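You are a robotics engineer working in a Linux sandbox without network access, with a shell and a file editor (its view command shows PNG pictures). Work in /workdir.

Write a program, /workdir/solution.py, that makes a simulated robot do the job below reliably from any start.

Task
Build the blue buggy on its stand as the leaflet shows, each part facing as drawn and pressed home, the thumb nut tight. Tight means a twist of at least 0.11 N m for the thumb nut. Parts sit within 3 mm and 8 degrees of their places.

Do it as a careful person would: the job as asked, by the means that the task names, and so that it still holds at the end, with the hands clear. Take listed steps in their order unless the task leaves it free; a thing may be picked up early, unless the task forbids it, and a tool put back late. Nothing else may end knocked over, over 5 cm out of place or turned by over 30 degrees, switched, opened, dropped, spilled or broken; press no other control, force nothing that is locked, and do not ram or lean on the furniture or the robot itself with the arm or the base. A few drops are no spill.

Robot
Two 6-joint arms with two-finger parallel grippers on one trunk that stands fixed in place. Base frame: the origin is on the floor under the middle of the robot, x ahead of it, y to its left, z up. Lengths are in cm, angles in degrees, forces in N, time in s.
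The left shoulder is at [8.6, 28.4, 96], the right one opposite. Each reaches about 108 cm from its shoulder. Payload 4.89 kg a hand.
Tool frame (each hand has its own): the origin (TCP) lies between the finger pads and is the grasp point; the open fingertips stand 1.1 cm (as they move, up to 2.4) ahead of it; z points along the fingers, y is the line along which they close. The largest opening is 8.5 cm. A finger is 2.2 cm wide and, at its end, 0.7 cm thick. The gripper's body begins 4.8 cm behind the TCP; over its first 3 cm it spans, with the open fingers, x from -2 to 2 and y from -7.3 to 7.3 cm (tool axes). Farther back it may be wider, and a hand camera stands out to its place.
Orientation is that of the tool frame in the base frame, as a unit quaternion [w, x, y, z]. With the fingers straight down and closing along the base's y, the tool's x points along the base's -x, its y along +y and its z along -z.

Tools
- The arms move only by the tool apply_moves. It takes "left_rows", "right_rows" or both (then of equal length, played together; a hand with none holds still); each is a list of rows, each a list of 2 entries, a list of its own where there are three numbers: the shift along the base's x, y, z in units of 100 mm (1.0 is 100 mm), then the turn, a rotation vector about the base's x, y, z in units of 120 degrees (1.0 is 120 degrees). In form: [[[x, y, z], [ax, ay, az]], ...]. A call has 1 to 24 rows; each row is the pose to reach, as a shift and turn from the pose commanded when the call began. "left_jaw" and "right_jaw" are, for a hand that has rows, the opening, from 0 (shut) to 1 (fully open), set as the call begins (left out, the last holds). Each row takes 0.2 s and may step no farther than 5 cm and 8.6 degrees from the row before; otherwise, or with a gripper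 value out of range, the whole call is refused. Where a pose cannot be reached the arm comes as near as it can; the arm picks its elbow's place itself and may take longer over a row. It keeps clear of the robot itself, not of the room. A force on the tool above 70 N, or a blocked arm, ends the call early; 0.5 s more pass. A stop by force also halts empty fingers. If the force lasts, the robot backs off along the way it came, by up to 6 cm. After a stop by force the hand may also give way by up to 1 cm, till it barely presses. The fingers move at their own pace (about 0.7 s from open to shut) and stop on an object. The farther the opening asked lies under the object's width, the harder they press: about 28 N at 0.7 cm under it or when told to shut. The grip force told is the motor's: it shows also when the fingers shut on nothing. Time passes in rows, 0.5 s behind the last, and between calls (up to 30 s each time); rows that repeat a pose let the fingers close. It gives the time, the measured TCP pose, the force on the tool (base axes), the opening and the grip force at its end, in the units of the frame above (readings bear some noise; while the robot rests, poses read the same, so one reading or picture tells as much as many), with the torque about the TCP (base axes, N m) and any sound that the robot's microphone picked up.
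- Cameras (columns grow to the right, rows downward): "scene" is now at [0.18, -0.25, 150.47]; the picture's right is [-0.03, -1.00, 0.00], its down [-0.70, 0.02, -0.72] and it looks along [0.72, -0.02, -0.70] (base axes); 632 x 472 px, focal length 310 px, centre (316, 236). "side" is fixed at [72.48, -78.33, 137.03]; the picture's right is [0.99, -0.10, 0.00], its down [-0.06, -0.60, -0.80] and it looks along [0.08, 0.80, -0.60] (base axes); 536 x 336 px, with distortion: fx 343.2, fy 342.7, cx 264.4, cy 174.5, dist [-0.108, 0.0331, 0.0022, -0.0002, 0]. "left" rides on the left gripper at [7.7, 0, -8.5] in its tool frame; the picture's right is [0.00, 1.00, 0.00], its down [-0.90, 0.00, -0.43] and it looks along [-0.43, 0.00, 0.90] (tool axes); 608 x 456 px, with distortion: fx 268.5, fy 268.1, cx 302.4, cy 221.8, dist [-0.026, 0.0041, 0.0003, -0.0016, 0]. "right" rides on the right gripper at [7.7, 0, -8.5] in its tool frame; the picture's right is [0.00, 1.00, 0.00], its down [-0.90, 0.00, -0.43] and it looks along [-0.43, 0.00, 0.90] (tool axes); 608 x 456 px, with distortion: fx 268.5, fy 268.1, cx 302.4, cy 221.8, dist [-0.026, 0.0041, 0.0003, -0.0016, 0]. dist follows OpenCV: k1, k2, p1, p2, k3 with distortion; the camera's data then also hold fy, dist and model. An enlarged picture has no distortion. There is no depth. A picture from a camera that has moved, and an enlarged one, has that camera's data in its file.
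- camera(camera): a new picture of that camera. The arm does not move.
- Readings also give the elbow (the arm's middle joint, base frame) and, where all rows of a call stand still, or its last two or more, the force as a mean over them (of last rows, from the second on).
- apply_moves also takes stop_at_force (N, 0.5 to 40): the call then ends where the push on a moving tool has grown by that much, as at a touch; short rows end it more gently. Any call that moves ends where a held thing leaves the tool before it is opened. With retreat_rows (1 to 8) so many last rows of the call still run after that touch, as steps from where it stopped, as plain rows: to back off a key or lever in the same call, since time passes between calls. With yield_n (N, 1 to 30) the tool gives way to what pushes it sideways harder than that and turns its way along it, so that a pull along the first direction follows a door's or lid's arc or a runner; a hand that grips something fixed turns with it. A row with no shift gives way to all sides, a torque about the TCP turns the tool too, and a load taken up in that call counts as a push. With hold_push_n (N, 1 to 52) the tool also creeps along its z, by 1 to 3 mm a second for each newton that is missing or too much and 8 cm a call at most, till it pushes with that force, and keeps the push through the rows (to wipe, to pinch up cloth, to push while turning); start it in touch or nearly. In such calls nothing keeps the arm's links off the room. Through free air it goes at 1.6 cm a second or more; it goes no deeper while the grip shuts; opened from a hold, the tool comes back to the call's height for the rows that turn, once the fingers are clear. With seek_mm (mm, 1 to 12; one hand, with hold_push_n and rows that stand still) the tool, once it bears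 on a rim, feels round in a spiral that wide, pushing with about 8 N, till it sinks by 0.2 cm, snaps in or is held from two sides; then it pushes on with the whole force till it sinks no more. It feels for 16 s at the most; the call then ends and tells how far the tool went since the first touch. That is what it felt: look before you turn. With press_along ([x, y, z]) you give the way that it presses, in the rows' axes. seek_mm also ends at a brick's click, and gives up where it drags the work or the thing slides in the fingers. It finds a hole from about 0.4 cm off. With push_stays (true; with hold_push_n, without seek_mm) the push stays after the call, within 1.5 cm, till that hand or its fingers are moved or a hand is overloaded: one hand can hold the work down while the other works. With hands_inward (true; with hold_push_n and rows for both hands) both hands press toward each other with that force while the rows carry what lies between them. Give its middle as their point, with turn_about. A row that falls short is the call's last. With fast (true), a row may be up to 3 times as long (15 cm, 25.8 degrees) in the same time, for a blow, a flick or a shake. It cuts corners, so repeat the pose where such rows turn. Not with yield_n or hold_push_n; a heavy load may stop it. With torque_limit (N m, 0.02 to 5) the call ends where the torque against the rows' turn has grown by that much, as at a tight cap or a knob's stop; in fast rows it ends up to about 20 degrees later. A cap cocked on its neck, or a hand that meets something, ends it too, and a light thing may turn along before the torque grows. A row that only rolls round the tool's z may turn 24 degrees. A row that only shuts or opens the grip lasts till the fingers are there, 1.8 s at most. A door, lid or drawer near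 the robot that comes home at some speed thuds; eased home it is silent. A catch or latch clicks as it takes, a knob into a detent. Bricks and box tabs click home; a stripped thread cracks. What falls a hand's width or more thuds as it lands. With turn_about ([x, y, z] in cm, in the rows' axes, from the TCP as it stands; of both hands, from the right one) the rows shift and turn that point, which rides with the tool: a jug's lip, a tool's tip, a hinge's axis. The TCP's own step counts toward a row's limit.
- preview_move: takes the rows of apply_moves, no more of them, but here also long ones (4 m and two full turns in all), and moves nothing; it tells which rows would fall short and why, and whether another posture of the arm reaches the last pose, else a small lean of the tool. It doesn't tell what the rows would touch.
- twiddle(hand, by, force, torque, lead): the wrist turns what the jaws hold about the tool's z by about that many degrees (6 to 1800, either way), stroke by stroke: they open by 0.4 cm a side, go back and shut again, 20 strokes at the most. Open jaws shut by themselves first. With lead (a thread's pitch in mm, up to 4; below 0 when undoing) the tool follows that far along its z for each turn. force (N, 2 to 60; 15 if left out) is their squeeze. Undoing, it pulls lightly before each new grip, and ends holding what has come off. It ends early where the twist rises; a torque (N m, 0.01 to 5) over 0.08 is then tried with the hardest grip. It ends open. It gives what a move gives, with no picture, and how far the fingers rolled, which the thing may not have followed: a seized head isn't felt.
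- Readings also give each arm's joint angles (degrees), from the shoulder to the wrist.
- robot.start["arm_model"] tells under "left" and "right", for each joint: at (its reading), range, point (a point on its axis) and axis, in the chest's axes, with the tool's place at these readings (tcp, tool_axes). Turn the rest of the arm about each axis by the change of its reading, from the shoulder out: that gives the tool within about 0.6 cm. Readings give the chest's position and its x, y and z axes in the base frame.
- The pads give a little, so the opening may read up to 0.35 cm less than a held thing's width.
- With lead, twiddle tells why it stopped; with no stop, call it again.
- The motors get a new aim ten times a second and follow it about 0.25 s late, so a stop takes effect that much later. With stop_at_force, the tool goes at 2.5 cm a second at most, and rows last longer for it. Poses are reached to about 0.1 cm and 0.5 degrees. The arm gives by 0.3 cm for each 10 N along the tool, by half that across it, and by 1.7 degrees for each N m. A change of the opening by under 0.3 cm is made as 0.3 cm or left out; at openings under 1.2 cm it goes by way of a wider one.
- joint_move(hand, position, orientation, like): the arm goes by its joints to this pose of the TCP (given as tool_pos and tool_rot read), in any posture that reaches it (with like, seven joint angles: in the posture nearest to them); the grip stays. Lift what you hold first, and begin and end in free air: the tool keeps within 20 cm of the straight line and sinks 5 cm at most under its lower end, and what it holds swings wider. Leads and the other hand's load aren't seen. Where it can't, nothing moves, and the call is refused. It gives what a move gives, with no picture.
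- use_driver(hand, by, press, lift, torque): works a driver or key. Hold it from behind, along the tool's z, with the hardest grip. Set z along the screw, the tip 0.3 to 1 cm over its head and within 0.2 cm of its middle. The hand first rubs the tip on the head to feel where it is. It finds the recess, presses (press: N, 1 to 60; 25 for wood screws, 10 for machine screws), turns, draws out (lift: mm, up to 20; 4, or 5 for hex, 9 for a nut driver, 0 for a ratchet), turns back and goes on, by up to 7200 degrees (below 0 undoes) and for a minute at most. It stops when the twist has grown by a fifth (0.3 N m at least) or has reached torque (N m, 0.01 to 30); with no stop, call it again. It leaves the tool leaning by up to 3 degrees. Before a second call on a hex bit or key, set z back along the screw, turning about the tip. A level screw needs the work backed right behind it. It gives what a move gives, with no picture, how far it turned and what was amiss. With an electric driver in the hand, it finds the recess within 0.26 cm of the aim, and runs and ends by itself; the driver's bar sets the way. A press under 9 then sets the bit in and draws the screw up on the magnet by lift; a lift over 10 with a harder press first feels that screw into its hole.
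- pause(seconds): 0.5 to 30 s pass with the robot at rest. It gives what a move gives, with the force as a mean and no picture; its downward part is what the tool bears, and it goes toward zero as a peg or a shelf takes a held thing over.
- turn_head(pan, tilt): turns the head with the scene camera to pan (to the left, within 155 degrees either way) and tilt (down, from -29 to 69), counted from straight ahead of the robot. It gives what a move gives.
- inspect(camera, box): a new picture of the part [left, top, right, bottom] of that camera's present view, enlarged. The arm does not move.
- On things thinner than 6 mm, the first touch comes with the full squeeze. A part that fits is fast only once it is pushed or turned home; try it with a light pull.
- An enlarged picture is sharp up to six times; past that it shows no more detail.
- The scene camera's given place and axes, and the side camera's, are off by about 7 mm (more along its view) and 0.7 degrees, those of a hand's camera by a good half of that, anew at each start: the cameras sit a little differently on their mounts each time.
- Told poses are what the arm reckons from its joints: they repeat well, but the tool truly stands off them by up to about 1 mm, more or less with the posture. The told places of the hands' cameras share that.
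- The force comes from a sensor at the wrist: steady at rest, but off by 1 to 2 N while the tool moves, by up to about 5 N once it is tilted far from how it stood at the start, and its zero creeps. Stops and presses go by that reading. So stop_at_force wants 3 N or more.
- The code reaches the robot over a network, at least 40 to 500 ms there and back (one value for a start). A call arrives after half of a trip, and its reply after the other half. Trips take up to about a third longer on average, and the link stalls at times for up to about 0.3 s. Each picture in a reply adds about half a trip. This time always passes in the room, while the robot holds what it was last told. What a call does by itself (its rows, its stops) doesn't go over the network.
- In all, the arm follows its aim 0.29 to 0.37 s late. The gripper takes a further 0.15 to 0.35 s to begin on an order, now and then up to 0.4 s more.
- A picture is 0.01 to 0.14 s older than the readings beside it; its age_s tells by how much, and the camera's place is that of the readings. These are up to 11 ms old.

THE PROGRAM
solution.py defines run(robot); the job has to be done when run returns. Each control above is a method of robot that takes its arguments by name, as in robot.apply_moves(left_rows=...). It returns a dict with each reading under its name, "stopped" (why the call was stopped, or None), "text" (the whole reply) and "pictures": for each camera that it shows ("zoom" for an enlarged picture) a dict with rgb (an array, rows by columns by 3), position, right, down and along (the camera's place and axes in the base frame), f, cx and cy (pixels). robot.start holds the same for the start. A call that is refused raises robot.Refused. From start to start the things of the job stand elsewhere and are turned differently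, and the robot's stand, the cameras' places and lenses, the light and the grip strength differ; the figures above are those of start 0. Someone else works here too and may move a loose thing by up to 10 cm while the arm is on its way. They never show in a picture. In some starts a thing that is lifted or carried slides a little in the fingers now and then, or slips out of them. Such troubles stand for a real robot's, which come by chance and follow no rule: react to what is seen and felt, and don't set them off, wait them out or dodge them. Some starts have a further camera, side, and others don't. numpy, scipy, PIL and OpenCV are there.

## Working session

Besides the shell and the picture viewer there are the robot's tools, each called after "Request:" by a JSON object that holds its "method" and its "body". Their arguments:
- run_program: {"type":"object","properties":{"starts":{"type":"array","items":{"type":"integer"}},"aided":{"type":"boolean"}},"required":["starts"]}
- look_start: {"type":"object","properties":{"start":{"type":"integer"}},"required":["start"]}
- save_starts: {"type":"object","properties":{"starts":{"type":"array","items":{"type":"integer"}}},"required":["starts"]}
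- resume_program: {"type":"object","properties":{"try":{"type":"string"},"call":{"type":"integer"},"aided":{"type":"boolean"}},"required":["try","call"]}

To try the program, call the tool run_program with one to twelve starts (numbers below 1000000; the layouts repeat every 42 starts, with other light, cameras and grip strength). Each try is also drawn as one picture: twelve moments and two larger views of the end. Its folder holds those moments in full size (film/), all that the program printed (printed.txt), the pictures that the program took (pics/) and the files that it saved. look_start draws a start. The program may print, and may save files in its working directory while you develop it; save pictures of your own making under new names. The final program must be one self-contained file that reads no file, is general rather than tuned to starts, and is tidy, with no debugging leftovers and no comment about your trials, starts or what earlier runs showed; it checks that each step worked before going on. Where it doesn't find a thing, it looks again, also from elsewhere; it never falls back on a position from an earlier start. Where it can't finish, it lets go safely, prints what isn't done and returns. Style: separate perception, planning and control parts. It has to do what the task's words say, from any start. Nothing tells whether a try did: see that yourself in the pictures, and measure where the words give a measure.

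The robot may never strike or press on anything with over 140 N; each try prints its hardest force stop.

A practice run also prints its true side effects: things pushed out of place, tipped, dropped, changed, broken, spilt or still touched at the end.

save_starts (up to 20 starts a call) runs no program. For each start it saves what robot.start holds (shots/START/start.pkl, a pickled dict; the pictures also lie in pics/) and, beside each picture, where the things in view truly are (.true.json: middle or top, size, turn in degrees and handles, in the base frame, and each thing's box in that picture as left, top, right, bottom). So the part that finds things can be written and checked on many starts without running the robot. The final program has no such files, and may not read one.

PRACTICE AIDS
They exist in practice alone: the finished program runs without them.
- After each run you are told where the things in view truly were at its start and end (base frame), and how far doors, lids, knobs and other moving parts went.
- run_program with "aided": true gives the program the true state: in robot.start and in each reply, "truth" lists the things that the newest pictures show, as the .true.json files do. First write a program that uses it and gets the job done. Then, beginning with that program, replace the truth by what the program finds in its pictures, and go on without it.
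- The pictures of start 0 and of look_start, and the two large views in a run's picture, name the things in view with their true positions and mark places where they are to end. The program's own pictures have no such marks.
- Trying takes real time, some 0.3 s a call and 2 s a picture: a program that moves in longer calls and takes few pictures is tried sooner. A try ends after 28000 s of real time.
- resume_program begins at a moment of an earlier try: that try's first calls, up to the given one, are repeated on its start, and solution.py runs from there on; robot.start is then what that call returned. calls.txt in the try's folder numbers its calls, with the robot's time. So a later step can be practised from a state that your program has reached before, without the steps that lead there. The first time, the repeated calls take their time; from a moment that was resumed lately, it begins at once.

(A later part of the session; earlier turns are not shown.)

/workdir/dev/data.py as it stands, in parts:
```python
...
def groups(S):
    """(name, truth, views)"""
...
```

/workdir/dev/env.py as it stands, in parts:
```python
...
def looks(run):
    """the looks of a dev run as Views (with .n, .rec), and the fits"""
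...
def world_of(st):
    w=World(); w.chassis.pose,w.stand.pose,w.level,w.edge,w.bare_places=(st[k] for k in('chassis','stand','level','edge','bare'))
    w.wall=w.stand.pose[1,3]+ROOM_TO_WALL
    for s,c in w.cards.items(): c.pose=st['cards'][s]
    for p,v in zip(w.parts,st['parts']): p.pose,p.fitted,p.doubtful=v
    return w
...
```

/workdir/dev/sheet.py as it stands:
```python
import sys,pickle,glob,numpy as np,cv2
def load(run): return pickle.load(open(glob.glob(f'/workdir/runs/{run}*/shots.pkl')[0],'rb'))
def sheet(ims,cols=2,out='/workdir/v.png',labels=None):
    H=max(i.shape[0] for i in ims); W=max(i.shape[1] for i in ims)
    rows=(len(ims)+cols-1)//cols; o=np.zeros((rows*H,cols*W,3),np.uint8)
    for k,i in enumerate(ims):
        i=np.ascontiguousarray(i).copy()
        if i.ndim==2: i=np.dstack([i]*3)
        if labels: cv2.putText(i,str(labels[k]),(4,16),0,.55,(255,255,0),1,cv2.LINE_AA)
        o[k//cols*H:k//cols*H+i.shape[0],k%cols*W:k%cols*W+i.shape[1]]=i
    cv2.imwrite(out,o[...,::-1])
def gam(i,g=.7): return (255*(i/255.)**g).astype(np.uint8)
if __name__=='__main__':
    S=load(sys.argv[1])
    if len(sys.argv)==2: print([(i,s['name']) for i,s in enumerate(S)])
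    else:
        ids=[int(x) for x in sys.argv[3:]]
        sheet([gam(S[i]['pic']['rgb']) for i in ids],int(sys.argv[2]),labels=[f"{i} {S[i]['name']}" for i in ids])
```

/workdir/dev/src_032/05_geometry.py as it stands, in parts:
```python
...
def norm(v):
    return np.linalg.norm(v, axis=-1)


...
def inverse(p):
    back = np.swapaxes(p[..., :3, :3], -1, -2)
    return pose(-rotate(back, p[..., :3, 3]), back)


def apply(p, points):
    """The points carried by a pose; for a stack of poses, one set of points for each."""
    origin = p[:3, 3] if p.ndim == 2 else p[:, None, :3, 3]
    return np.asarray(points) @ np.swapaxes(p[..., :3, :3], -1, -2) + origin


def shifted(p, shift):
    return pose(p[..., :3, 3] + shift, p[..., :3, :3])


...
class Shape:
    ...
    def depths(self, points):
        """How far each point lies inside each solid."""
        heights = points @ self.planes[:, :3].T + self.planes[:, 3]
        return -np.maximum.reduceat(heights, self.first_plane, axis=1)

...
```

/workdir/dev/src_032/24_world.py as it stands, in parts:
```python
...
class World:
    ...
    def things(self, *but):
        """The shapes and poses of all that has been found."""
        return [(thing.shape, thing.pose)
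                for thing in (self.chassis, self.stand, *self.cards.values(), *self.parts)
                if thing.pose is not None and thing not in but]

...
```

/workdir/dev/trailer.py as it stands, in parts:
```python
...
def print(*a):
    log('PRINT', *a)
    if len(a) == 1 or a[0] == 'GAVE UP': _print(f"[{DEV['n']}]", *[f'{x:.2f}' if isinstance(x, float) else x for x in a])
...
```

```bash
cd /workdir; cat dev/env.py; cat dev/trailer.py | head -120; ls runs | tail -50 | tr '\n' ' '
```

```text
import sys,os,glob,json,time,pickle; sys.path.insert(0,'/workdir/dev')
from sheet import *
for _f in sorted(glob.glob('/workdir/src/*.py')): exec(compile(open(_f).read(),_f,'exec'))
np.set_printoptions(precision=2,suppress=True,linewidth=200)
def overlay(v,items,col=(0,255,0),im=None):
    if im is None: im=gam(v.rgb.astype(np.uint8)).copy()
    for i,(sh,T) in enumerate(items):
        _,pts,_,w=sh.contour(apply(inverse(T),v.eye),1500); pts=apply(T,pts)
        if len(pts)==0: continue
        for (a,b) in v.project(pts[v.shows(pts,items[:i]+items[i+1:])]): cv2.circle(im,(int(a*16+8),int(b*16+8)),8,col,-1,cv2.LINE_AA,4)
    return im
KINDS={'motor':MOTOR,'clamp':CLAMP,'nut':NUT,'wheel':WHEEL,'controller':CONTROLLER,'shield':SHIELD,'pack':BATTERY,'receiver':RECEIVER,'sensor':SENSOR,'lamp':LAMP}
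RUNS=['009_start0','010_start6','010_start9','010_start15','010_start22']
def dataset(run):
    """views, chassis pose, [(name, hand, pose, views)]"""
    S=load(run); ch,errs=pickle.load(open(f'/workdir/dev/cal_{run}.pkl','rb')); P=pickle.load(open('/workdir/dev/poses.pkl','rb')); cams={}
    for s in S:
        if s['hand'] not in cams: cams[s['hand']]=Camera(s['pic']); cams[s['hand']].error=errs[s['hand']]
        s['v']=View(s['pic'],cams[s['hand']],[(gripper_shape(8.5),pose(*s['tool']))] if 'tool' in s else [])
    for h in cams: learn_white([s['v'] for s in S if s['hand']==h and s['name'][:2] in('ch','C','L','R')])
    L=[s for s in S if s['hand']!='scene' and s['name'][:2] not in('ch','ca')]
    return S,ch,[(L[i]['name'].split('_')[0],L[i]['hand'],P[run,i//3],[s['v'] for s in L[i:i+3]]) for i in range(0,len(L),3)],{'left':P[run,'lcard'],'right':P[run,'rcard']}
from PIL import Image
def looks(run):
    """the looks of a dev run as Views (with .n, .rec), and the fits"""
    d=f'/workdir/runs/{run}'; L,F=pickle.load(open(d+'/looks.pkl','rb'))
    files=sorted(glob.glob(d+'/pics/*_zoom.png'),key=lambda f:int(os.path.basename(f).split('_')[0]))[-len(L):]; out={}
    for rec,f in zip(L,files):
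        j=json.load(open(f[:-4]+'.json')); pic=dict(rgb=np.array(Image.open(f).convert('RGB')),f=rec['focal'],cx=rec['centre'][0]+.5,cy=rec['centre'][1]+.5,position=rec['told'][:3,3],right=rec['told'][:3,0],down=rec['told'][:3,1],along=rec['told'][:3,2])
        cam=Camera(pic); st=rec['state']
        cam.error,cam.white=(st['head'][1:] if rec['side']=='scene' else st['hands'][rec['side']][:2])
        v=View(pic,cam,[(gripper_shape(round(rec['gap'],1)),rec['tool'])] if rec['side']!='scene' else []); v.n=rec['n']; v.rec=rec; v.file=f; out[v.n]=v
    return out,F
def world_of(st):
    w=World(); w.chassis.pose,w.stand.pose,w.level,w.edge,w.bare_places=(st[k] for k in('chassis','stand','level','edge','bare'))
    w.wall=w.stand.pose[1,3]+ROOM_TO_WALL
    for s,c in w.cards.items(): c.pose=st['cards'][s]
    for p,v in zip(w.parts,st['parts']): p.pose,p.fitted,p.doubtful=v
    return w
SHAPES={'chassis':CHASSIS,**{k:v.shape for k,v in KINDS.items()}}
def planner_of(st):
    w=world_of(st); s=st['start']; chest=pose(s['chest position'],squared(s['chest axes']))
    return w,GraspPlanner(w,{k:Kinematics(s['arm_model'][k],chest) for k in SIDES})
def state_at(run,n):
    d=f'/workdir/runs/{run}'; L,F=pickle.load(open(d+'/looks.pkl','rb'))
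    return min((r for r in L if r['n']>=n),key=lambda r:r['n'])


# ---------------- development trailer ----------------
import pickle, time, traceback, base64, zlib, sys
np.set_printoptions(precision=2, suppress=True, linewidth=200)
DEV = dict(n=FIRST_CALL, looks=[], builder=None, log=open('log.txt', 'w'), t0=time.time(), truth=None)
def log(*a):
    DEV['log'].write(' '.join(f'{x:.2f}' if isinstance(x, float) else str(x) for x in a) + '\n'); DEV['log'].flush()
_print = print
def print(*a):
    log('PRINT', *a)
    if len(a) == 1 or a[0] == 'GAVE UP': _print(f"[{DEV['n']}]", *[f'{x:.2f}' if isinstance(x, float) else x for x in a])
_call = Link.call
def call(self, control, **k):
    DEV['n'] += 1
    r = _call(self, control, **k)
    if r.get('truth'): DEV['truth'] = r['truth']
    sides = [k['hand']] if 'hand' in k else [x for x in SIDES if x + '_rows' in k]
    opts = {a: (len(b) if a.endswith('rows') else np.round(b, 2).tolist() if not isinstance(b, str) else b) for a, b in k.items()}
    s = f"#{DEV['n']} {r.get('clock')} {control} {opts}"
    for side in sides: s += f" -> {r[side + '_tool_pos']} F{r[side + '_ft_force']} gap {r[side + '_finger_gap']}"
    known = ('clock', 'left_', 'right_', 'chest', 'head pan', 'truth', 'stopped', 'right joints', 'left joints')
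    extra = [l for l in r['text'].split('\n') if l.strip() and not l.startswith(known)]
    log(s, 'STOPPED ' + str(r['stopped']) if r['stopped'] else '', ' | '.join(extra)[:600] if control not in ('inspect', 'camera') else '')
    return r
Link.call = call
def snapshot():
    b = DEV['builder']; w = b.world
    return dict(chassis=w.chassis.pose, stand=w.stand.pose, cards={s: c.pose for s, c in w.cards.items()}, level=w.level, edge=w.edge, bare=w.bare_places,
                parts=[(p.pose, p.fitted, p.doubtful) for p in w.parts], head=(b.scout.head.told, b.scout.head.camera.error, b.scout.head.camera.white),
                hands={s: (h.camera.error, h.camera.white, h.mount) for s, h in b.arms.hands.items()}, start=DEV['start'])
def wrap_look(cls):
    f = cls.look
    def look(self, point, half):
        v = f(self, point, half); v.n = DEV['n']
        DEV['looks'].append(dict(n=v.n, side=getattr(self, 'side', 'scene'), told=v.told, focal=v.focal, centre=v.centre, gap=getattr(self, 'gap', None), tool=getattr(self, 'pose', None),
                                 grip=getattr(self, 'grip', None), load=self.load.slot.name if getattr(self, 'load', None) else None, state=snapshot(), truth=DEV['truth']))
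        return v
    cls.look = look
wrap_look(Hand); wrap_look(Head)
FITS = []
_judge = judge
def shape_name(shape):
    return next((s.name.split()[-1] for s in SLOTS if s.kind.shape is shape), 'chassis' if shape is CHASSIS else 'card')
def note(label, views, shape, fit, before=None):
    FITS.append(([v.n for v in views if hasattr(v, 'n')], shape_name(shape), label, fit.pose))
    d = '' if before is None else twist_between(before, fit.pose) * [1, 1, 1, 57.3, 57.3, 57.3]
    log('   FIT', label, shape_name(shape), FITS[-1][0], f'e{fit.edges:.2f} p{fit.paint:.2f} n{fit.seen}', apply(fit.pose, shape.middle), 'up', fit.pose[2, :3], d)
def judge(views, shape, where, *a, **k):
    fit = _judge(views, shape, where, *a, **k)
    caller = sys._getframe(1)
    if caller.f_code.co_name == '<genexpr>' and 'part' in caller.f_locals: note('_check', views, shape, fit, where)
    if 'self' in caller.f_locals and isinstance(caller.f_locals['self'], (Carrier, Fitter, Scout)): note(caller.f_code.co_name, views, shape, fit, where)
    return fit
def wrap_fit(name, get):
    f = globals()[name]
    def g(*a):
        views, shape, before = get(*a); fit = f(*a); note(name, views, shape, fit, before); return fit
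    globals()[name] = g
wrap_fit('find_near', lambda v, p, w: (v, p.shape, p.pose))
wrap_fit('track_chassis', lambda v, w, r: (v, CHASSIS, w.chassis.pose))
wrap_fit('fit_card', lambda v, p, w: (v, p.shape, p.pose))
wrap_fit('find_chassis', lambda v, *a: ([v], CHASSIS, None))
wrap_fit('find_in_hand', lambda v, p, t, g, o: ([v], p.shape, t @ g))
_misfit = misfit
def misfit(part, chassis, where):
    r = _misfit(part, chassis, where); local = part.kind.nearest_twin(inverse(chassis) @ where, part.slot.place)
    if r[1] < 3: log('   MISFIT', part.slot.name, np.array(r), twist_between(part.slot.place, local) * [1, 1, 1, 57.3, 57.3, 57.3])
    return r
_pick = GraspPlanner.pick
def pick(self, part):
    k = _pick(self, part)
    log('   PICK', part.slot.name, k and f'{k.side} cost {k.cost:.1f} hold {k.hold.costs:.1f} w {k.hold.widths:.2f} open {k.opening:.1f} tilt {tilt(k.twin @ k.hold.poses):.0f} at {k.hold.poses[:3, 3]}'); return k
GraspPlanner.pick = pick
_place = GraspPlanner.place
def place(self, side, part, grip, gap, due):
    r = _place(self, side, part, grip, gap, due)
    log('   PLACE', r and f'slot={r[1]} {r[0][:3, 3]} up {r[0][2, :3]} tilt {tilt(r[0] @ inverse(grip)):.0f}'); return r
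GraspPlanner.place = place
_locate = Scout.locate
def locate(self, part, *a):
    log('== locate', part.slot.name); return _locate(self, part, *a)
Scout.locate = locate
_install = Builder.install
def install(self, part):
    if part.fitted: return
    pickle.dump(snapshot(), open(f"state_{DEV['n']}.pkl", 'wb'))
    if STOP_AT and part.slot.name == STOP_AT: raise Setback('dev stop')
    log('===== install', part.slot.name, 'from call', DEV['n'], 'real', int(time.time() - DEV['t0']))
    try: _install(self, part)
    except Setback as e:
        print('GAVE UP', e)
        if self.world.chassis.doubtful: raise
Builder.install = install
_review = Builder.review
Builder.review = lambda self, part: part.fitted and _review(self, part)
_init = Builder.__init__
def init(self, robot):
    state = STATE and pickle.loads(zlib.decompress(base64.b64decode(STATE)))
    if state:
        class Resumed:
            start = {**state['start'], **{k: v for k, v in robot.start.items() if k != 'pictures'}}
            def __getattr__(s, n): return getattr(robot, n)
        for p in Resumed.start['pictures'].values(): p['rgb'] = np.zeros(p['shape'])
        _init(self, Resumed()); w = self.world
        w.chassis.pose, w.stand.pose, w.level, w.edge, w.bare_places = (state[k] for k in ('chassis', 'stand', 'level', 'edge', 'bare'))
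        w.wall = w.stand.pose[1, 3] + ROOM_TO_WALL
        for s, c in w.cards.items(): c.pose = state['cards'][s]
        for p, v in zip(w.parts, state['parts']): p.pose, p.fitted, p.doubtful = v
        h = self.scout.head; h.told, h.camera.error, h.camera.white = state['head']
        for s, h in self.arms.hands.items(): h.camera.error, h.camera.white, h.mount = state['hands'][s]
        self.scout.survey = lambda: None
    else: _init(self, robot)
    st = state['start'] if state else robot.start
    DEV['start'] = {**{k: st[k] for k in ('arm_model', 'chest position', 'chest axes')},
                    'pictures': {n: {**{k: v for k, v in p.items() if k != 'rgb'}, 'shape': p['rgb'].shape} for n, p in st['pictures'].items()}}
    DEV['builder'] = self
Builder.__init__ = init
_run = run
def run(robot):
028_start215 028_start230 028_start232 028_start234 028_start237 028_start252 028_start254 028_start257 028_start261 028_start263 028_start266 028_start268 029_start28 029_start29 029_start30 029_start31 029_start32 029_start33 029_start34 029_start35 029_start36 029_start37 029_start38 029_start39 030_start30 031_start114 031_start156 031_start70 031_start72 031_start73 031_start74 031_start75 031_start76 031_start77 031_start79 031_start80 031_start81 032_start1005 032_start10133 032_start2017 032_start3031 032_start40 032_start4044 032_start41 032_start5057 032_start6070 032_start7083 032_start8094 032_start9117 033_start40 
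```

```bash
cd /workdir; cat src/52_build.py
```

```text
class Carrier:
    """Takes parts up, watches how they sit in the fingers, and lays them down."""

    def __init__(self, world, arms, planner):
        self.world, self.arms, self.planner = world, arms, planner
        self.taken_from = None

    def pick(self, part):
        """Gives the hand that holds the part.

        One that the hand's camera can't see from there is taken only if it has just been found.
        """
        pick = self.planner.pick(part)
        if pick is None:
            self.nudge(part)
            raise Cramped("the fingers can't get at it")
        hand, part.pose = self.arms.hands[pick.side], pick.twin
        tool = part.pose @ pick.hold.poses
        out = way_out(tool)
        self.planner.failures.append(tool)
        self.arms.travel(hand, shifted(tool, CLEARANCE * out), pick.opening)
        view = hand.look(part.middle, part.shape.radius + 1.5)
        fit = judge([view], part.shape, part.pose, 0.3, belief(part.pose, 0.1, 2),
                    self.world.things(part))
        if not (part.doubtful if fit.hidden else fit.edges > 0.45):
            raise Setback("it doesn't show where it was")
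        if not fit.hidden:
            part.pose, tool = fit.pose, fit.pose @ pick.hold.poses
        hand.glide(shifted(tool, 2.4 * out))
        if hand.feel(tool) > 0.2:
            raise Setback('the fingers met something on their way down')
        hand.set_gap(0)
        part.missed_widths += (pick.hold.widths,)
        if not -0.45 < hand.gap - pick.hold.widths < 0.25:
            hand.set_gap(pick.opening)
            raise Setback('the fingers shut on something of another width')
        aside = self.planner.way_clear(part, tool, pick.hold.widths)
        hand.load, hand.grip, self.taken_from = part, inverse(pick.hold.poses), shifted(tool, aside)
        if aside.any():
            hand.glide(shifted(self.taken_from, 0.3 * Z))
        hand.glide(shifted(self.taken_from, CLEARANCE * out))
        if not fit.hidden:
            self.see_load(hand)
        self.planner.failures.pop()
        part.missed_widths = part.missed_widths[:-1]
        return hand

    def nudge(self, part):
        """Pushes a part to where the fingers can get at it, if there is a way to."""
        push = self.planner.nudge(part)
        if push is not None:
            hand, way = self.arms.hands[push.side], unit(push.stroke)
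            self.planner.failures.append(push.tool)
            self.arms.travel(hand, shifted(push.tool, CLEARANCE * Z), 0)
            if hand.feel(push.tool) < 0.2:
                left = hand.feel(shifted(push.tool, push.stroke), 4, 0.25)
                part.pose = shifted(part.pose, (push.outcomes[0] - part.pose)[:3, 3] *
                                    max(1 - left / NUDGE, 0))
                part.blocked_ways += (way,) * int(left > 0.5)
                hand.glide(shifted(hand.pose, -0.2 * way))
            self.lift_off(hand)

    def see_load(self, hand, view=None):
        """Measures how the part sits in the fingers; gives whether it has sunk in them."""
        part = hand.load
        part.pose = hand.pose @ hand.grip
        view = view or hand.look(part.middle, part.shape.radius + 1.5)
        fit = find_in_hand(view, part, hand.pose, hand.grip, self.world.things(part))
        if fit.edges < 0.5 or hand.gap < hand.EMPTY:
            raise Setback("it doesn't show in the fingers")
        before, part.pose = part.pose, fit.pose
        if not part.unread:
            read_mark([view], part, self.world)
        hand.grip = inverse(hand.pose) @ part.pose
        shift = part.middle - apply(before, part.shape.middle)
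        turned = apart(before, part.kind.nearest_twin(part.pose, before))[1] > 6
        if turned or norm(np.cross(shift, way_out(hand.pose))) > 0.3:
            raise Setback('it has shifted in the fingers')
        return norm(shift) > 0.25

    def carry(self, hand, due=True):
        """Brings the held part before its next place; gives its pose there, and if that's its slot.

        A part that isn't due yet goes to a rest on the table.
        """
        part = hand.load
        for _ in range(5):
            place = self.planner.place(hand.side, part, hand.grip, hand.gap, due)
            if place is None:
                break
            where, in_slot = place
            back = -self.world.way_in(part) * part.slot.hover if in_slot else 2 * Z
            self.planner.failures.append(where @ inverse(hand.grip))
            self.arms.travel(hand, shifted(self.planner.failures[-1], back))
            self.planner.failures.pop()
            if not self.see_load(hand):
                return place
        self.planner.failures.append(self.taken_from)
        raise Setback('it sits badly in the fingers')

    def lay_down(self, hand, where):
        tool = where @ inverse(hand.grip)
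        hand.glide(shifted(tool, Z))
        hand.feel(tool, 3, 0.15)
        hand.load.laid += (where[2, :3],)
        self.planner.failures.append(tool)
        self.release(hand)

    def release(self, hand):
        part, hand.load = hand.load, None
        part.pose = hand.pose @ hand.grip
        hand.set_gap(hand.gap + 2 * SWEEP + 0.2)
        self.lift_off(hand)

    def lift_off(self, hand):
        hand.glide(shifted(hand.pose, CLEARANCE * way_out(hand.pose)))

    def put_back(self, hand):
        """Returns what a hand holds to where it was taken from; notes where a lost part fell."""
        part = hand.load
        hand.set_gap(0)
        if hand.gap < hand.EMPTY:
            hand.load, part.pose = None, hand.pose @ hand.grip
            drop = part.middle[2] - self.world.floor_under(part.middle) - 1
            part.pose = shifted(part.pose, -drop * Z)
            return
        self.arms.travel(hand, shifted(self.taken_from, CLEARANCE * way_out(self.taken_from)))
        hand.feel(self.taken_from, 3, 0.2)
        self.release(hand)


class Fitter:
    """Puts held parts into their slots, drives them home and checks them."""

    SEATING_FORCE, SNAP_FORCES = 10, (12, 16, 20, 25, 32)
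    NUT_TORQUE = 0.17
    SUNK_BESIDE = -0.25  # A part that sinks so far past home with no snap is beside its socket.
    MET_EARLY = 0.25  # A touch so far before the socket's rim is with something else.
    SEEK_WIDTHS, PROBES = (2, 3, 4, 5, 5), (0.2, -0.2, -0.38, 0.38, 0)

    def __init__(self, link, world, arms, planner, scout, carrier):
        self.link, self.world, self.arms = link, world, arms
        self.planner, self.scout, self.carrier = planner, scout, carrier
        self.backing = None

    def insert(self, hand, where):
        """Feels the held part into its slot, drives it home and lets go of it."""
        part, slot = hand.load, hand.load.slot
        place, snaps = inverse(self.world.chassis.pose) @ where, self.link.snaps
        if slot.sideways:
            self._back_up(hand, part)
        allowance, probes = np.zeros(3), iter(self.PROBES)
        for width in self.SEEK_WIDTHS:
            chassis, way = self._line_up(hand, place), self.world.way_in(part)
            home = shifted(chassis @ place @ inverse(hand.grip), allowance)
            if self._enter(hand, home, way, width) or self.link.snaps > snaps:
                if slot.pitch:
                    hand.load, part.pose = None, hand.pose @ hand.grip
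                    return self._tighten(hand, part)
                self._drive(hand, part, home, snaps)
                if part.fast and slot.snaps or self._has_entered(hand, chassis):
                    return self.carrier.release(hand)
            short = hand.short_of(home, way)
            astray = (hand.pose - home)[:3, 3] + short * way
            if short < slot.too_deep and norm(astray) > 0.15:
                allowance -= np.clip(astray, -0.15, 0.15)
            elif short < slot.too_deep:
                # One picture tells least along its line of sight, so the socket is sought there.
                sight = (hand.pose @ hand.mount)[:3, 3] - part.middle
                allowance = next(probes) * unit(sight - (sight @ way) * way)
            hand.glide(shifted(hand.pose, -way * (slot.hover - short)))
        self.planner.failures.append(home)
        raise Setback("it doesn't go in")

    def _enter(self, hand, home, way, width):
        """Feels the held part into the mouth of its slot; gives whether it has gone in."""
        slot = hand.load.slot
        rim = slot.depth + slot.lead_in
        hand.glide(shifted(home, -way * (rim + 0.3)))
        hand.feel(home, 4, 0.12)
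        print(slot.name, 'left', hand.short_of(home, way))  #DEV
        if not slot.too_deep < hand.short_of(home, way) < rim + self.MET_EARLY:
            return False
        if hand.short_of(home, way) > min(slot.bite + 0.15, slot.mouth):
            hand.push(way, hand.short_of(home, way) + 0.2, 8)
            print(slot.name, 'left after push', hand.short_of(home, way))  #DEV
        if hand.short_of(home, way) > slot.mouth:
            hand.seek(way, width)
            print(slot.name, 'left after seek', hand.short_of(home, way))  #DEV
        aside = norm(np.cross((home - hand.pose)[:3, 3], way))
        return aside < 0.5 and \
            self.SUNK_BESIDE < hand.short_of(home, way) < max(slot.bite + 0.25, slot.mouth)

    def _line_up(self, hand, place):
        """Measures the held part and the chassis in one picture; gives the chassis' pose."""
        part, world = hand.load, self.world
        for _ in range(3):
            view = hand.look(apply(world.chassis.pose @ place, part.shape.middle),
                             part.shape.radius + 3.5)
            self.carrier.see_load(hand, view)
            prior = belief(world.chassis.pose, 0.15, 0.3)
            chassis = judge([view], CHASSIS, world.chassis.pose, 0.3, prior,
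                            world.things(world.chassis), 1200)
            if chassis.edges < 0.42 and chassis.seen > 40:
                world.chassis.doubtful = True
                raise Setback("the chassis isn't where it was")
            hover = shifted(chassis.pose @ place, -world.way_in(part) * part.slot.hover)
            if apart(part.pose, hover)[0] < 0.3 and apart(part.pose, hover)[1] < 3:
                break
            hand.glide(hover @ inverse(hand.grip))
        return chassis.pose

    def _has_entered(self, hand, chassis):
        part = hand.load
        view = hand.look(apply(hand.pose @ hand.grip, part.shape.middle), part.shape.radius + 2)
        fit = find_in_hand(view, part, hand.pose, hand.grip, self.world.things(part))
        if fit.confirmed:
            hand.grip = inverse(hand.pose) @ fit.pose
        short, aside, _ = misfit(part, chassis, hand.pose @ hand.grip)
        least = part.slot.bite / 2 if part.slot.snaps else self.SUNK_BESIDE
        return least < short < part.slot.mouth + 0.05 and aside < 0.45

    def _drive(self, hand, part, home, snaps):
        """Presses a part home, harder and harder till a snap is heard, if it's one that snaps."""
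        way = self.world.way_in(part)

        def press(force):
            pushes = [(hand, way, max(hand.short_of(home, way), 0))]
            self.arms.press(pushes + [(self.backing, -way, 0)] if self.backing else pushes, force)
            print(part.slot.name, 'force', force, self.link.snaps > snaps or not part.slot.snaps, 'left', hand.short_of(home, way))  #DEV
            return hand.short_of(home, way)

        for force in self.SNAP_FORCES if part.slot.snaps else [self.SEATING_FORCE]:
            short = press(force)
            part.fast = self.link.snaps > snaps or not part.slot.snaps
            if part.fast and short > 0.1:
                press(force)
            if part.fast or short < -0.7 or force >= part.slot.most_force:
                return

    def _tighten(self, hand, part):
        """Screws on the nut that the fingers stand round."""
        for _ in range(6):
            part.fast = hand.screw(1800, part.slot.pitch, self.NUT_TORQUE)
            if part.fast or hand.gap < hand.EMPTY:
                break
        self.carrier.lift_off(hand)

    def _back_up(self, hand, part):
        """Sets the other hand's fingertips against the far end of the axle that takes a push."""
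        way, hub = self.world.way_in(part), self.world.goal(part)[:3, 3]
        on_axle = [p for p in self.world.parts if p.fitted and p.kind in (MOTOR, WHEEL)]
        far = max(on_axle, key=lambda p: (p.pose[:3, 3] - hub) @ way)
        helper = self.arms.other(hand)
        plan = self.planner.touch(far, np.zeros(3), -way, [helper.side])
        if plan is None:
            raise Setback("the other hand can't back it up")
        self.arms.join(helper, shifted(plan[1], 1.5 * way), 0)
        self.backing = helper
        helper.feel(shifted(plan[1], -0.1 * way), 3, 0.1)

    def withdraw(self):
        """Takes a backing hand off the buggy."""
        if self.backing:
            helper, self.backing = self.backing, None
            outward = SIDES[helper.side] * self.world.chassis.pose[:3, 1]
            helper.glide(shifted(helper.pose, 2 * outward))
            self.arms.park(helper)

    def check(self, part):
        """Looks whether a part is home; where it's nearly so, drives it on and looks again."""
        for tries_left in (2, 1, 0):
            self.withdraw()
            short, aside, degrees = self.scout.inspect(part)
            if aside > 0.4 or short > part.slot.depth + 0.3 or degrees > 15:
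                part.fast = False
                raise Setback("it isn't in its place")
            if short < 0.17 and degrees < 5 and part.fast or \
                    not tries_left and np.hypot(short, aside) < 0.25 and degrees < 7:
                part.fitted = True
                return
            if tries_left:
                (self._retighten if part.slot.pitch else self._press)(part)
        raise Setback("it doesn't go home")

    def _press(self, part):
        """Presses on a part with the shut fingertips."""
        way, snaps = self.world.way_in(part), self.link.snaps
        sides = [part.slot.side] if part.slot.sideways else list(SIDES)
        was_fast = part.fast
        for point in part.kind.press_points:
            plan = self.planner.touch(part, np.array(point), way, sides)
            if plan is not None:
                hand, tool = self.arms.hands[plan[0]], plan[1]
                self.arms.travel(hand, shifted(tool, -1.2 * way), 0)
                if part.slot.sideways:
                    self._back_up(hand, part)
                hand.feel(shifted(tool, 0.3 * way), 4, 0.15)
                self._drive(hand, part, shifted(tool, part.slot.bite * way), snaps)
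                hand.glide(shifted(tool, -1.2 * way))
        part.fast |= was_fast

    def _retighten(self, part):
        side, tool, opening = self.planner.regrip(part)
        hand = self.arms.hands[side]
        self.arms.travel(hand, shifted(tool, 2 * Z), opening)
        if hand.feel(tool) > 0.2:
            raise Setback('the fingers met something on their way down')
        self._tighten(hand, part)


class Builder:
    """Puts the parts on, one after the other."""

    MOST_STAGES, MOST_SETBACKS = 30, 10

    def __init__(self, robot):
        link, self.world = Link(robot), World()
        self.arms = Arms(link, self.world)
        self.planner = GraspPlanner(self.world, {s: h.arm for s, h in self.arms.hands.items()})
        self.scout = Scout(link, self.world, self.arms)
        self.carrier = Carrier(self.world, self.arms, self.planner)
        self.fitter = Fitter(link, self.world, self.arms, self.planner, self.scout, self.carrier)

    def build(self):
        self.scout.survey()
        for part in self.world.parts:
            if part.kind is WHEEL:
                self.make_room(part)
            self.install(part)
        for part in self.world.parts[:-1]:
            if part.slot.snaps and part.kind is not CONTROLLER:
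                self.review(part)

    def report(self):
        missing = [part.slot.name for part in self.world.parts if not part.fitted]
        unsure = [part.slot.name for part in self.world.parts if part.fitted and not part.fast]
        if missing:
            print(f"Not done: {', '.join(missing)}.")
        if unsure:
            print(f"In place, but not found to snap home or come tight: {', '.join(unsure)}.")
        if not missing and not unsure:
            print('The buggy is built.')

    def install(self, part):
        """Takes a part into its slot; after a setback it's looked for and taken anew."""
        setbacks = 0
        for _ in range(self.MOST_STAGES):
            try:
                self.let_go()
                self._advance(part)
            except Setback as setback:
                print(f'{part.slot.name}: {setback}')
                setbacks += setback.weight
            if part.fitted:
                return
            if setbacks >= self.MOST_SETBACKS:
                break
            part.doubtful = True
        raise Setback(f"the {part.slot.name} couldn't be put on")

    def _advance(self, part):
        """Takes the part one stage on: to a rest on the table, or into its slot."""
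        if self.world.chassis.doubtful:
            self.scout.locate_chassis()
        if part.doubtful or part.pose is None:
            self.scout.locate(part)
        short, aside, degrees = misfit(part, self.world.chassis.pose, part.pose)
        part.fast &= np.hypot(short, aside) < 1.5
        if not part.fast and (short > part.slot.depth - 0.1 or aside > 0.4 or degrees > 15):
            hand = self.carrier.pick(part)
            where, in_slot = self.carrier.carry(hand)
            if not in_slot:
                return self.carrier.lay_down(hand, where)
            self.fitter.insert(hand, where)
        self.fitter.check(part)

    def make_room(self, wheel):
        """Moves away the loose parts that a wheel would keep the fingers from."""
        for part in self.world.parts:
            for _ in range(4 if part.slot.holder is None and not part.fitted else 0):
                try:
                    self.let_go()
                    if part.doubtful:
                        self.scout.locate(part)
                    if not self.planner.hemmed_in(part, wheel):
                        break
                    hand = self.carrier.pick(part)
                    self.carrier.lay_down(hand, self.carrier.carry(hand, due=False)[0])
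                except Setback as setback:
                    print(f'{part.slot.name}: {setback}')
                part.doubtful = True

    def review(self, part):
        """Looks again whether a part sits as it should, and sees to it if it doesn't."""
        try:
            short, aside, degrees = self.scout.inspect(part)
            part.fitted = np.hypot(short, aside) < 0.27 and degrees < 7
        except Setback:
            part.fitted, part.doubtful = False, True
        if not part.fitted:
            self.install(part)

    def let_go(self):
        """Takes the hands off the buggy, and has them lay down what they hold."""
        self.fitter.withdraw()
        for hand in self.arms.hands.values():
            if hand.load:
                self.carrier.put_back(hand)


def run(robot):
    builder = Builder(robot)
    for step in (builder.build, builder.let_go, builder.arms.park_both):
        try:
            step()
        except (Setback, ArithmeticError, LookupError, ValueError) as trouble:
            print(f'Stopped: {trouble}.')
    builder.report()
```

```bash
cd /workdir/dev; cat > r44.py <<'E'
from env import *
import re
rows=[]
for d in sorted(glob.glob('/workdir/runs/0[23]*_start*')):
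    run=os.path.basename(d)
    if not os.path.exists(d+'/looks.pkl') or not os.path.exists(d+'/log.txt') or run<'024': continue
    try: L,F=pickle.load(open(d+'/looks.pkl','rb'))
    except Exception: continue
    R={r['n']:r for r in L}
    lines=[l for l in open(d+'/log.txt') if l.startswith('   FIT find_near') or l.startswith('== locate')]
    FN=[f for f in F if f[2]=='find_near']; i=0; name=None
    for k,l in enumerate(lines):
        if l.startswith('=='): name=l[10:].strip(); continue
        ns,s,_,T=FN[i]; i+=1
        e,p,n=map(float,re.search(r' e([\d.-]+) p([\d.-]+) n(\d+)',l).groups())
        last=k+1==len(lines) or lines[k+1].startswith('==')
        if not ns or ns[-1] not in R: continue
        w=world_of(R[ns[-1]]['state']); part=next(q for q in w.parts if q.slot.name==name); shape=part.shape
        def share(T,depth):
            pts=apply(T,0.8*shape.skin_points[:80]+0.2*shape.middle)
            return max([0]+[(o.depths(apply(inverse(t),pts)).max(1)>depth).mean() for o,t in w.things(part) if norm(apply(t,o.middle)-T[:3,3])<o.radius+shape.radius])
        rows.append((run,name,ns,e,p,n,last,share(T,0.05),share(shifted(T,0.2*Z),0.05),share(T,0.2),apply(T,shape.middle)))
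pickle.dump(rows,open('near.pkl','wb'))
print(len(rows))
c1=lambda r:r[3]>.42 and r[4]>.3 and r[3]+r[4]>.95
c2=lambda r:r[3]>.52 and r[4]>.15 and r[5]>400
print('second clause only'); 
for r in rows:
    if c2(r) and not c1(r): print(*[f'{x:.2f}' if isinstance(x,float) else x for x in r])
print('overlap')
for r in rows:
    if (c2(r) or c1(r)) and r[7]>0.08: print(*[f'{x:.2f}' if isinstance(x,float) else x for x in r])
E
python3 r44.py 2>&1 | tail -70
```

```text
1856
second clause only
024_start143 receiver [634, 637] 0.74 0.25 791.00 False 0 0 0 [73.95 -9.06 75.33]
024_start143 receiver [656, 659] 0.81 0.22 735.00 True 0 0 0 [71.96 -9.08 75.27]
027_start228 receiver [392, 395, 399] 0.80 0.27 1051.00 True 0 0 0 [ 75.02 -14.92  75.91]
028_start234 distance sensor [684, 687] 0.56 0.18 508.00 True 0.09 0.11 0 [73.2  -0.18 80.97]
overlap
028_start230 distance sensor [61, 64] 0.64 0.63 700.00 False 0.28 0.25 0.14 [78.46  9.52 76.66]
028_start230 right motor [155, 158] 0.49 0.79 77.00 False 0.70 0.69 0.57 [ 84.04 -20.54  77.69]
028_start232 driver shield [78, 81] 0.71 0.65 766.00 True 0.09 0.04 0.05 [ 83.2  -30.23  76.15]
028_start232 driver shield [366, 369] 0.72 0.72 762.00 True 0.10 0.04 0.06 [ 83.21 -30.21  76.12]
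028_start234 distance sensor [684, 687] 0.56 0.18 508.00 True 0.09 0.11 0 [73.2  -0.18 80.97]
028_start252 right motor [124, 127] 0.44 0.54 184.00 False 0.96 0.95 0.59 [ 84.79 -15.55  77.7 ]
028_start266 motor clamp [199, 202] 0.74 0.70 560.00 False 0.34 0 0 [72.88 17.01 74.77]
028_start266 controller [423, 426] 0.44 0.62 324.00 False 0.20 0.16 0.09 [77.18 11.14 74.67]
028_start268 motor clamp [251, 254] 0.74 0.89 499.00 False 0.36 0 0.01 [74.1  14.39 74.85]
031_start77 controller [53, 56] 0.58 0.69 797.00 True 0.10 0 0 [79.09 20.79 76.03]
033_start40 controller [52, 55] 0.64 0.52 753.00 False 0.31 0 0 [79.08 23.59 76.08]
033_start40 controller [57, 59] 0.64 0.55 733.00 False 0.31 0 0 [79.07 23.59 76.06]
```

```bash
cd /workdir; python3 dev/pz.py 032_start40 18 33 4; cat dev/pz.py; cat runs/032_start40/printed.txt; sed -n '/^def judge(/,/^class /p' src/20_views.py | head -70
```

```text
185
import sys,glob,os; sys.path.insert(0,'/workdir/dev')
from sheet import *
import cv2, numpy as np
from PIL import Image
d=f'/workdir/runs/{sys.argv[1]}/pics'; fs=sorted(glob.glob(d+'/*_zoom.png'),key=lambda f:int(os.path.basename(f).split('_')[0]))
a,b,cols=int(sys.argv[2]),int(sys.argv[3]),int(sys.argv[4]); sel=list(range(len(fs)))[a:b or None]
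w=1400//cols
sheet([cv2.resize(gam(np.array(Image.open(fs[i]).convert('RGB'))),(w,w*3//4),interpolation=cv2.INTER_AREA) for i in sel],cols,labels=[str(i) for i in sel]); print(len(fs))
controller: the fingers can't get at it
controller: the fingers can't get at it
The buggy is built.
```

View /workdir/v.png

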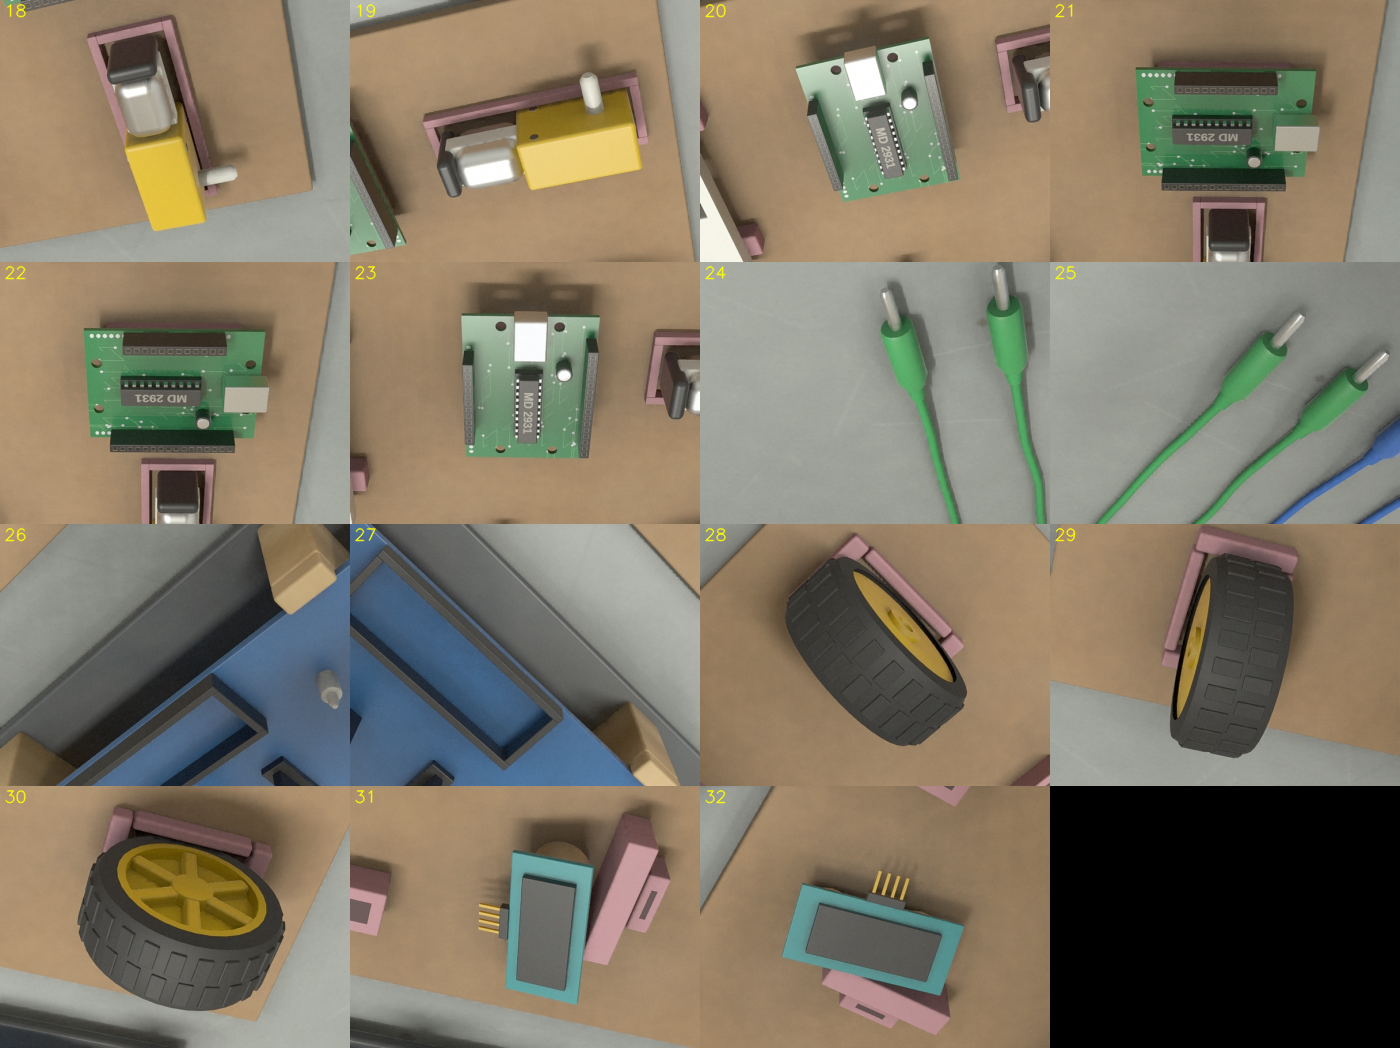

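```bash
cd /workdir/dev; sed -n '/^def judge(/,$p' ../src/20_views.py | head -60; grep -n "def judge\|def paint_share\|def paint_" ../src/*.py; cat > r45.py <<'E'
from env import *
V,F=looks('033_start40')
st=V[59].rec['state']; w=world_of(st); part=w.parts[6]
d='/workdir/runs/032_start40/pics'; fs=sorted(glob.glob(d+'/*_zoom.png'),key=lambda f:int(os.path.basename(f).split('_')[0]))
views=[]
for f in fs[26:28]:
    j=json.load(open(f[:-4]+'.json')); print(j)
E
python3 r45.py
```

```text
../src/22_search.py:11:def paint_table():
../src/22_search.py:24:def paint_chances(view, rgb):
../src/22_search.py:37:def paint_weights(paints):
../src/22_search.py:43:def paint_match(views, shape, where, others=()):
../src/22_search.py:58:def judge(views, shape, where, spread=0.2, prior=None, others=(), most=400):
../src/22_search.py:65:def judge_lying(views, shape, where, spread, floor, others, most=400):
{'position': [69.51, -14.44, 95.26], 'right': [-0.7062, 0.708, 0.0004], 'down': [0.5744, 0.5727, 0.5848], 'along': [0.4137, 0.4133, -0.8111], 'f': 1213.4, 'cx': 277.8, 'cy': 230.9, 'age_s': 0.026}
{'position': [84.89, -10.91, 97.93], 'right': [-0.7059, -0.7083, -0.0029], 'down': [-0.66, 0.6561, 0.3658], 'along': [-0.2573, 0.2601, -0.9307], 'f': 1214.4, 'cx': 277.8, 'cy': 226.3, 'age_s': 0.036}
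```

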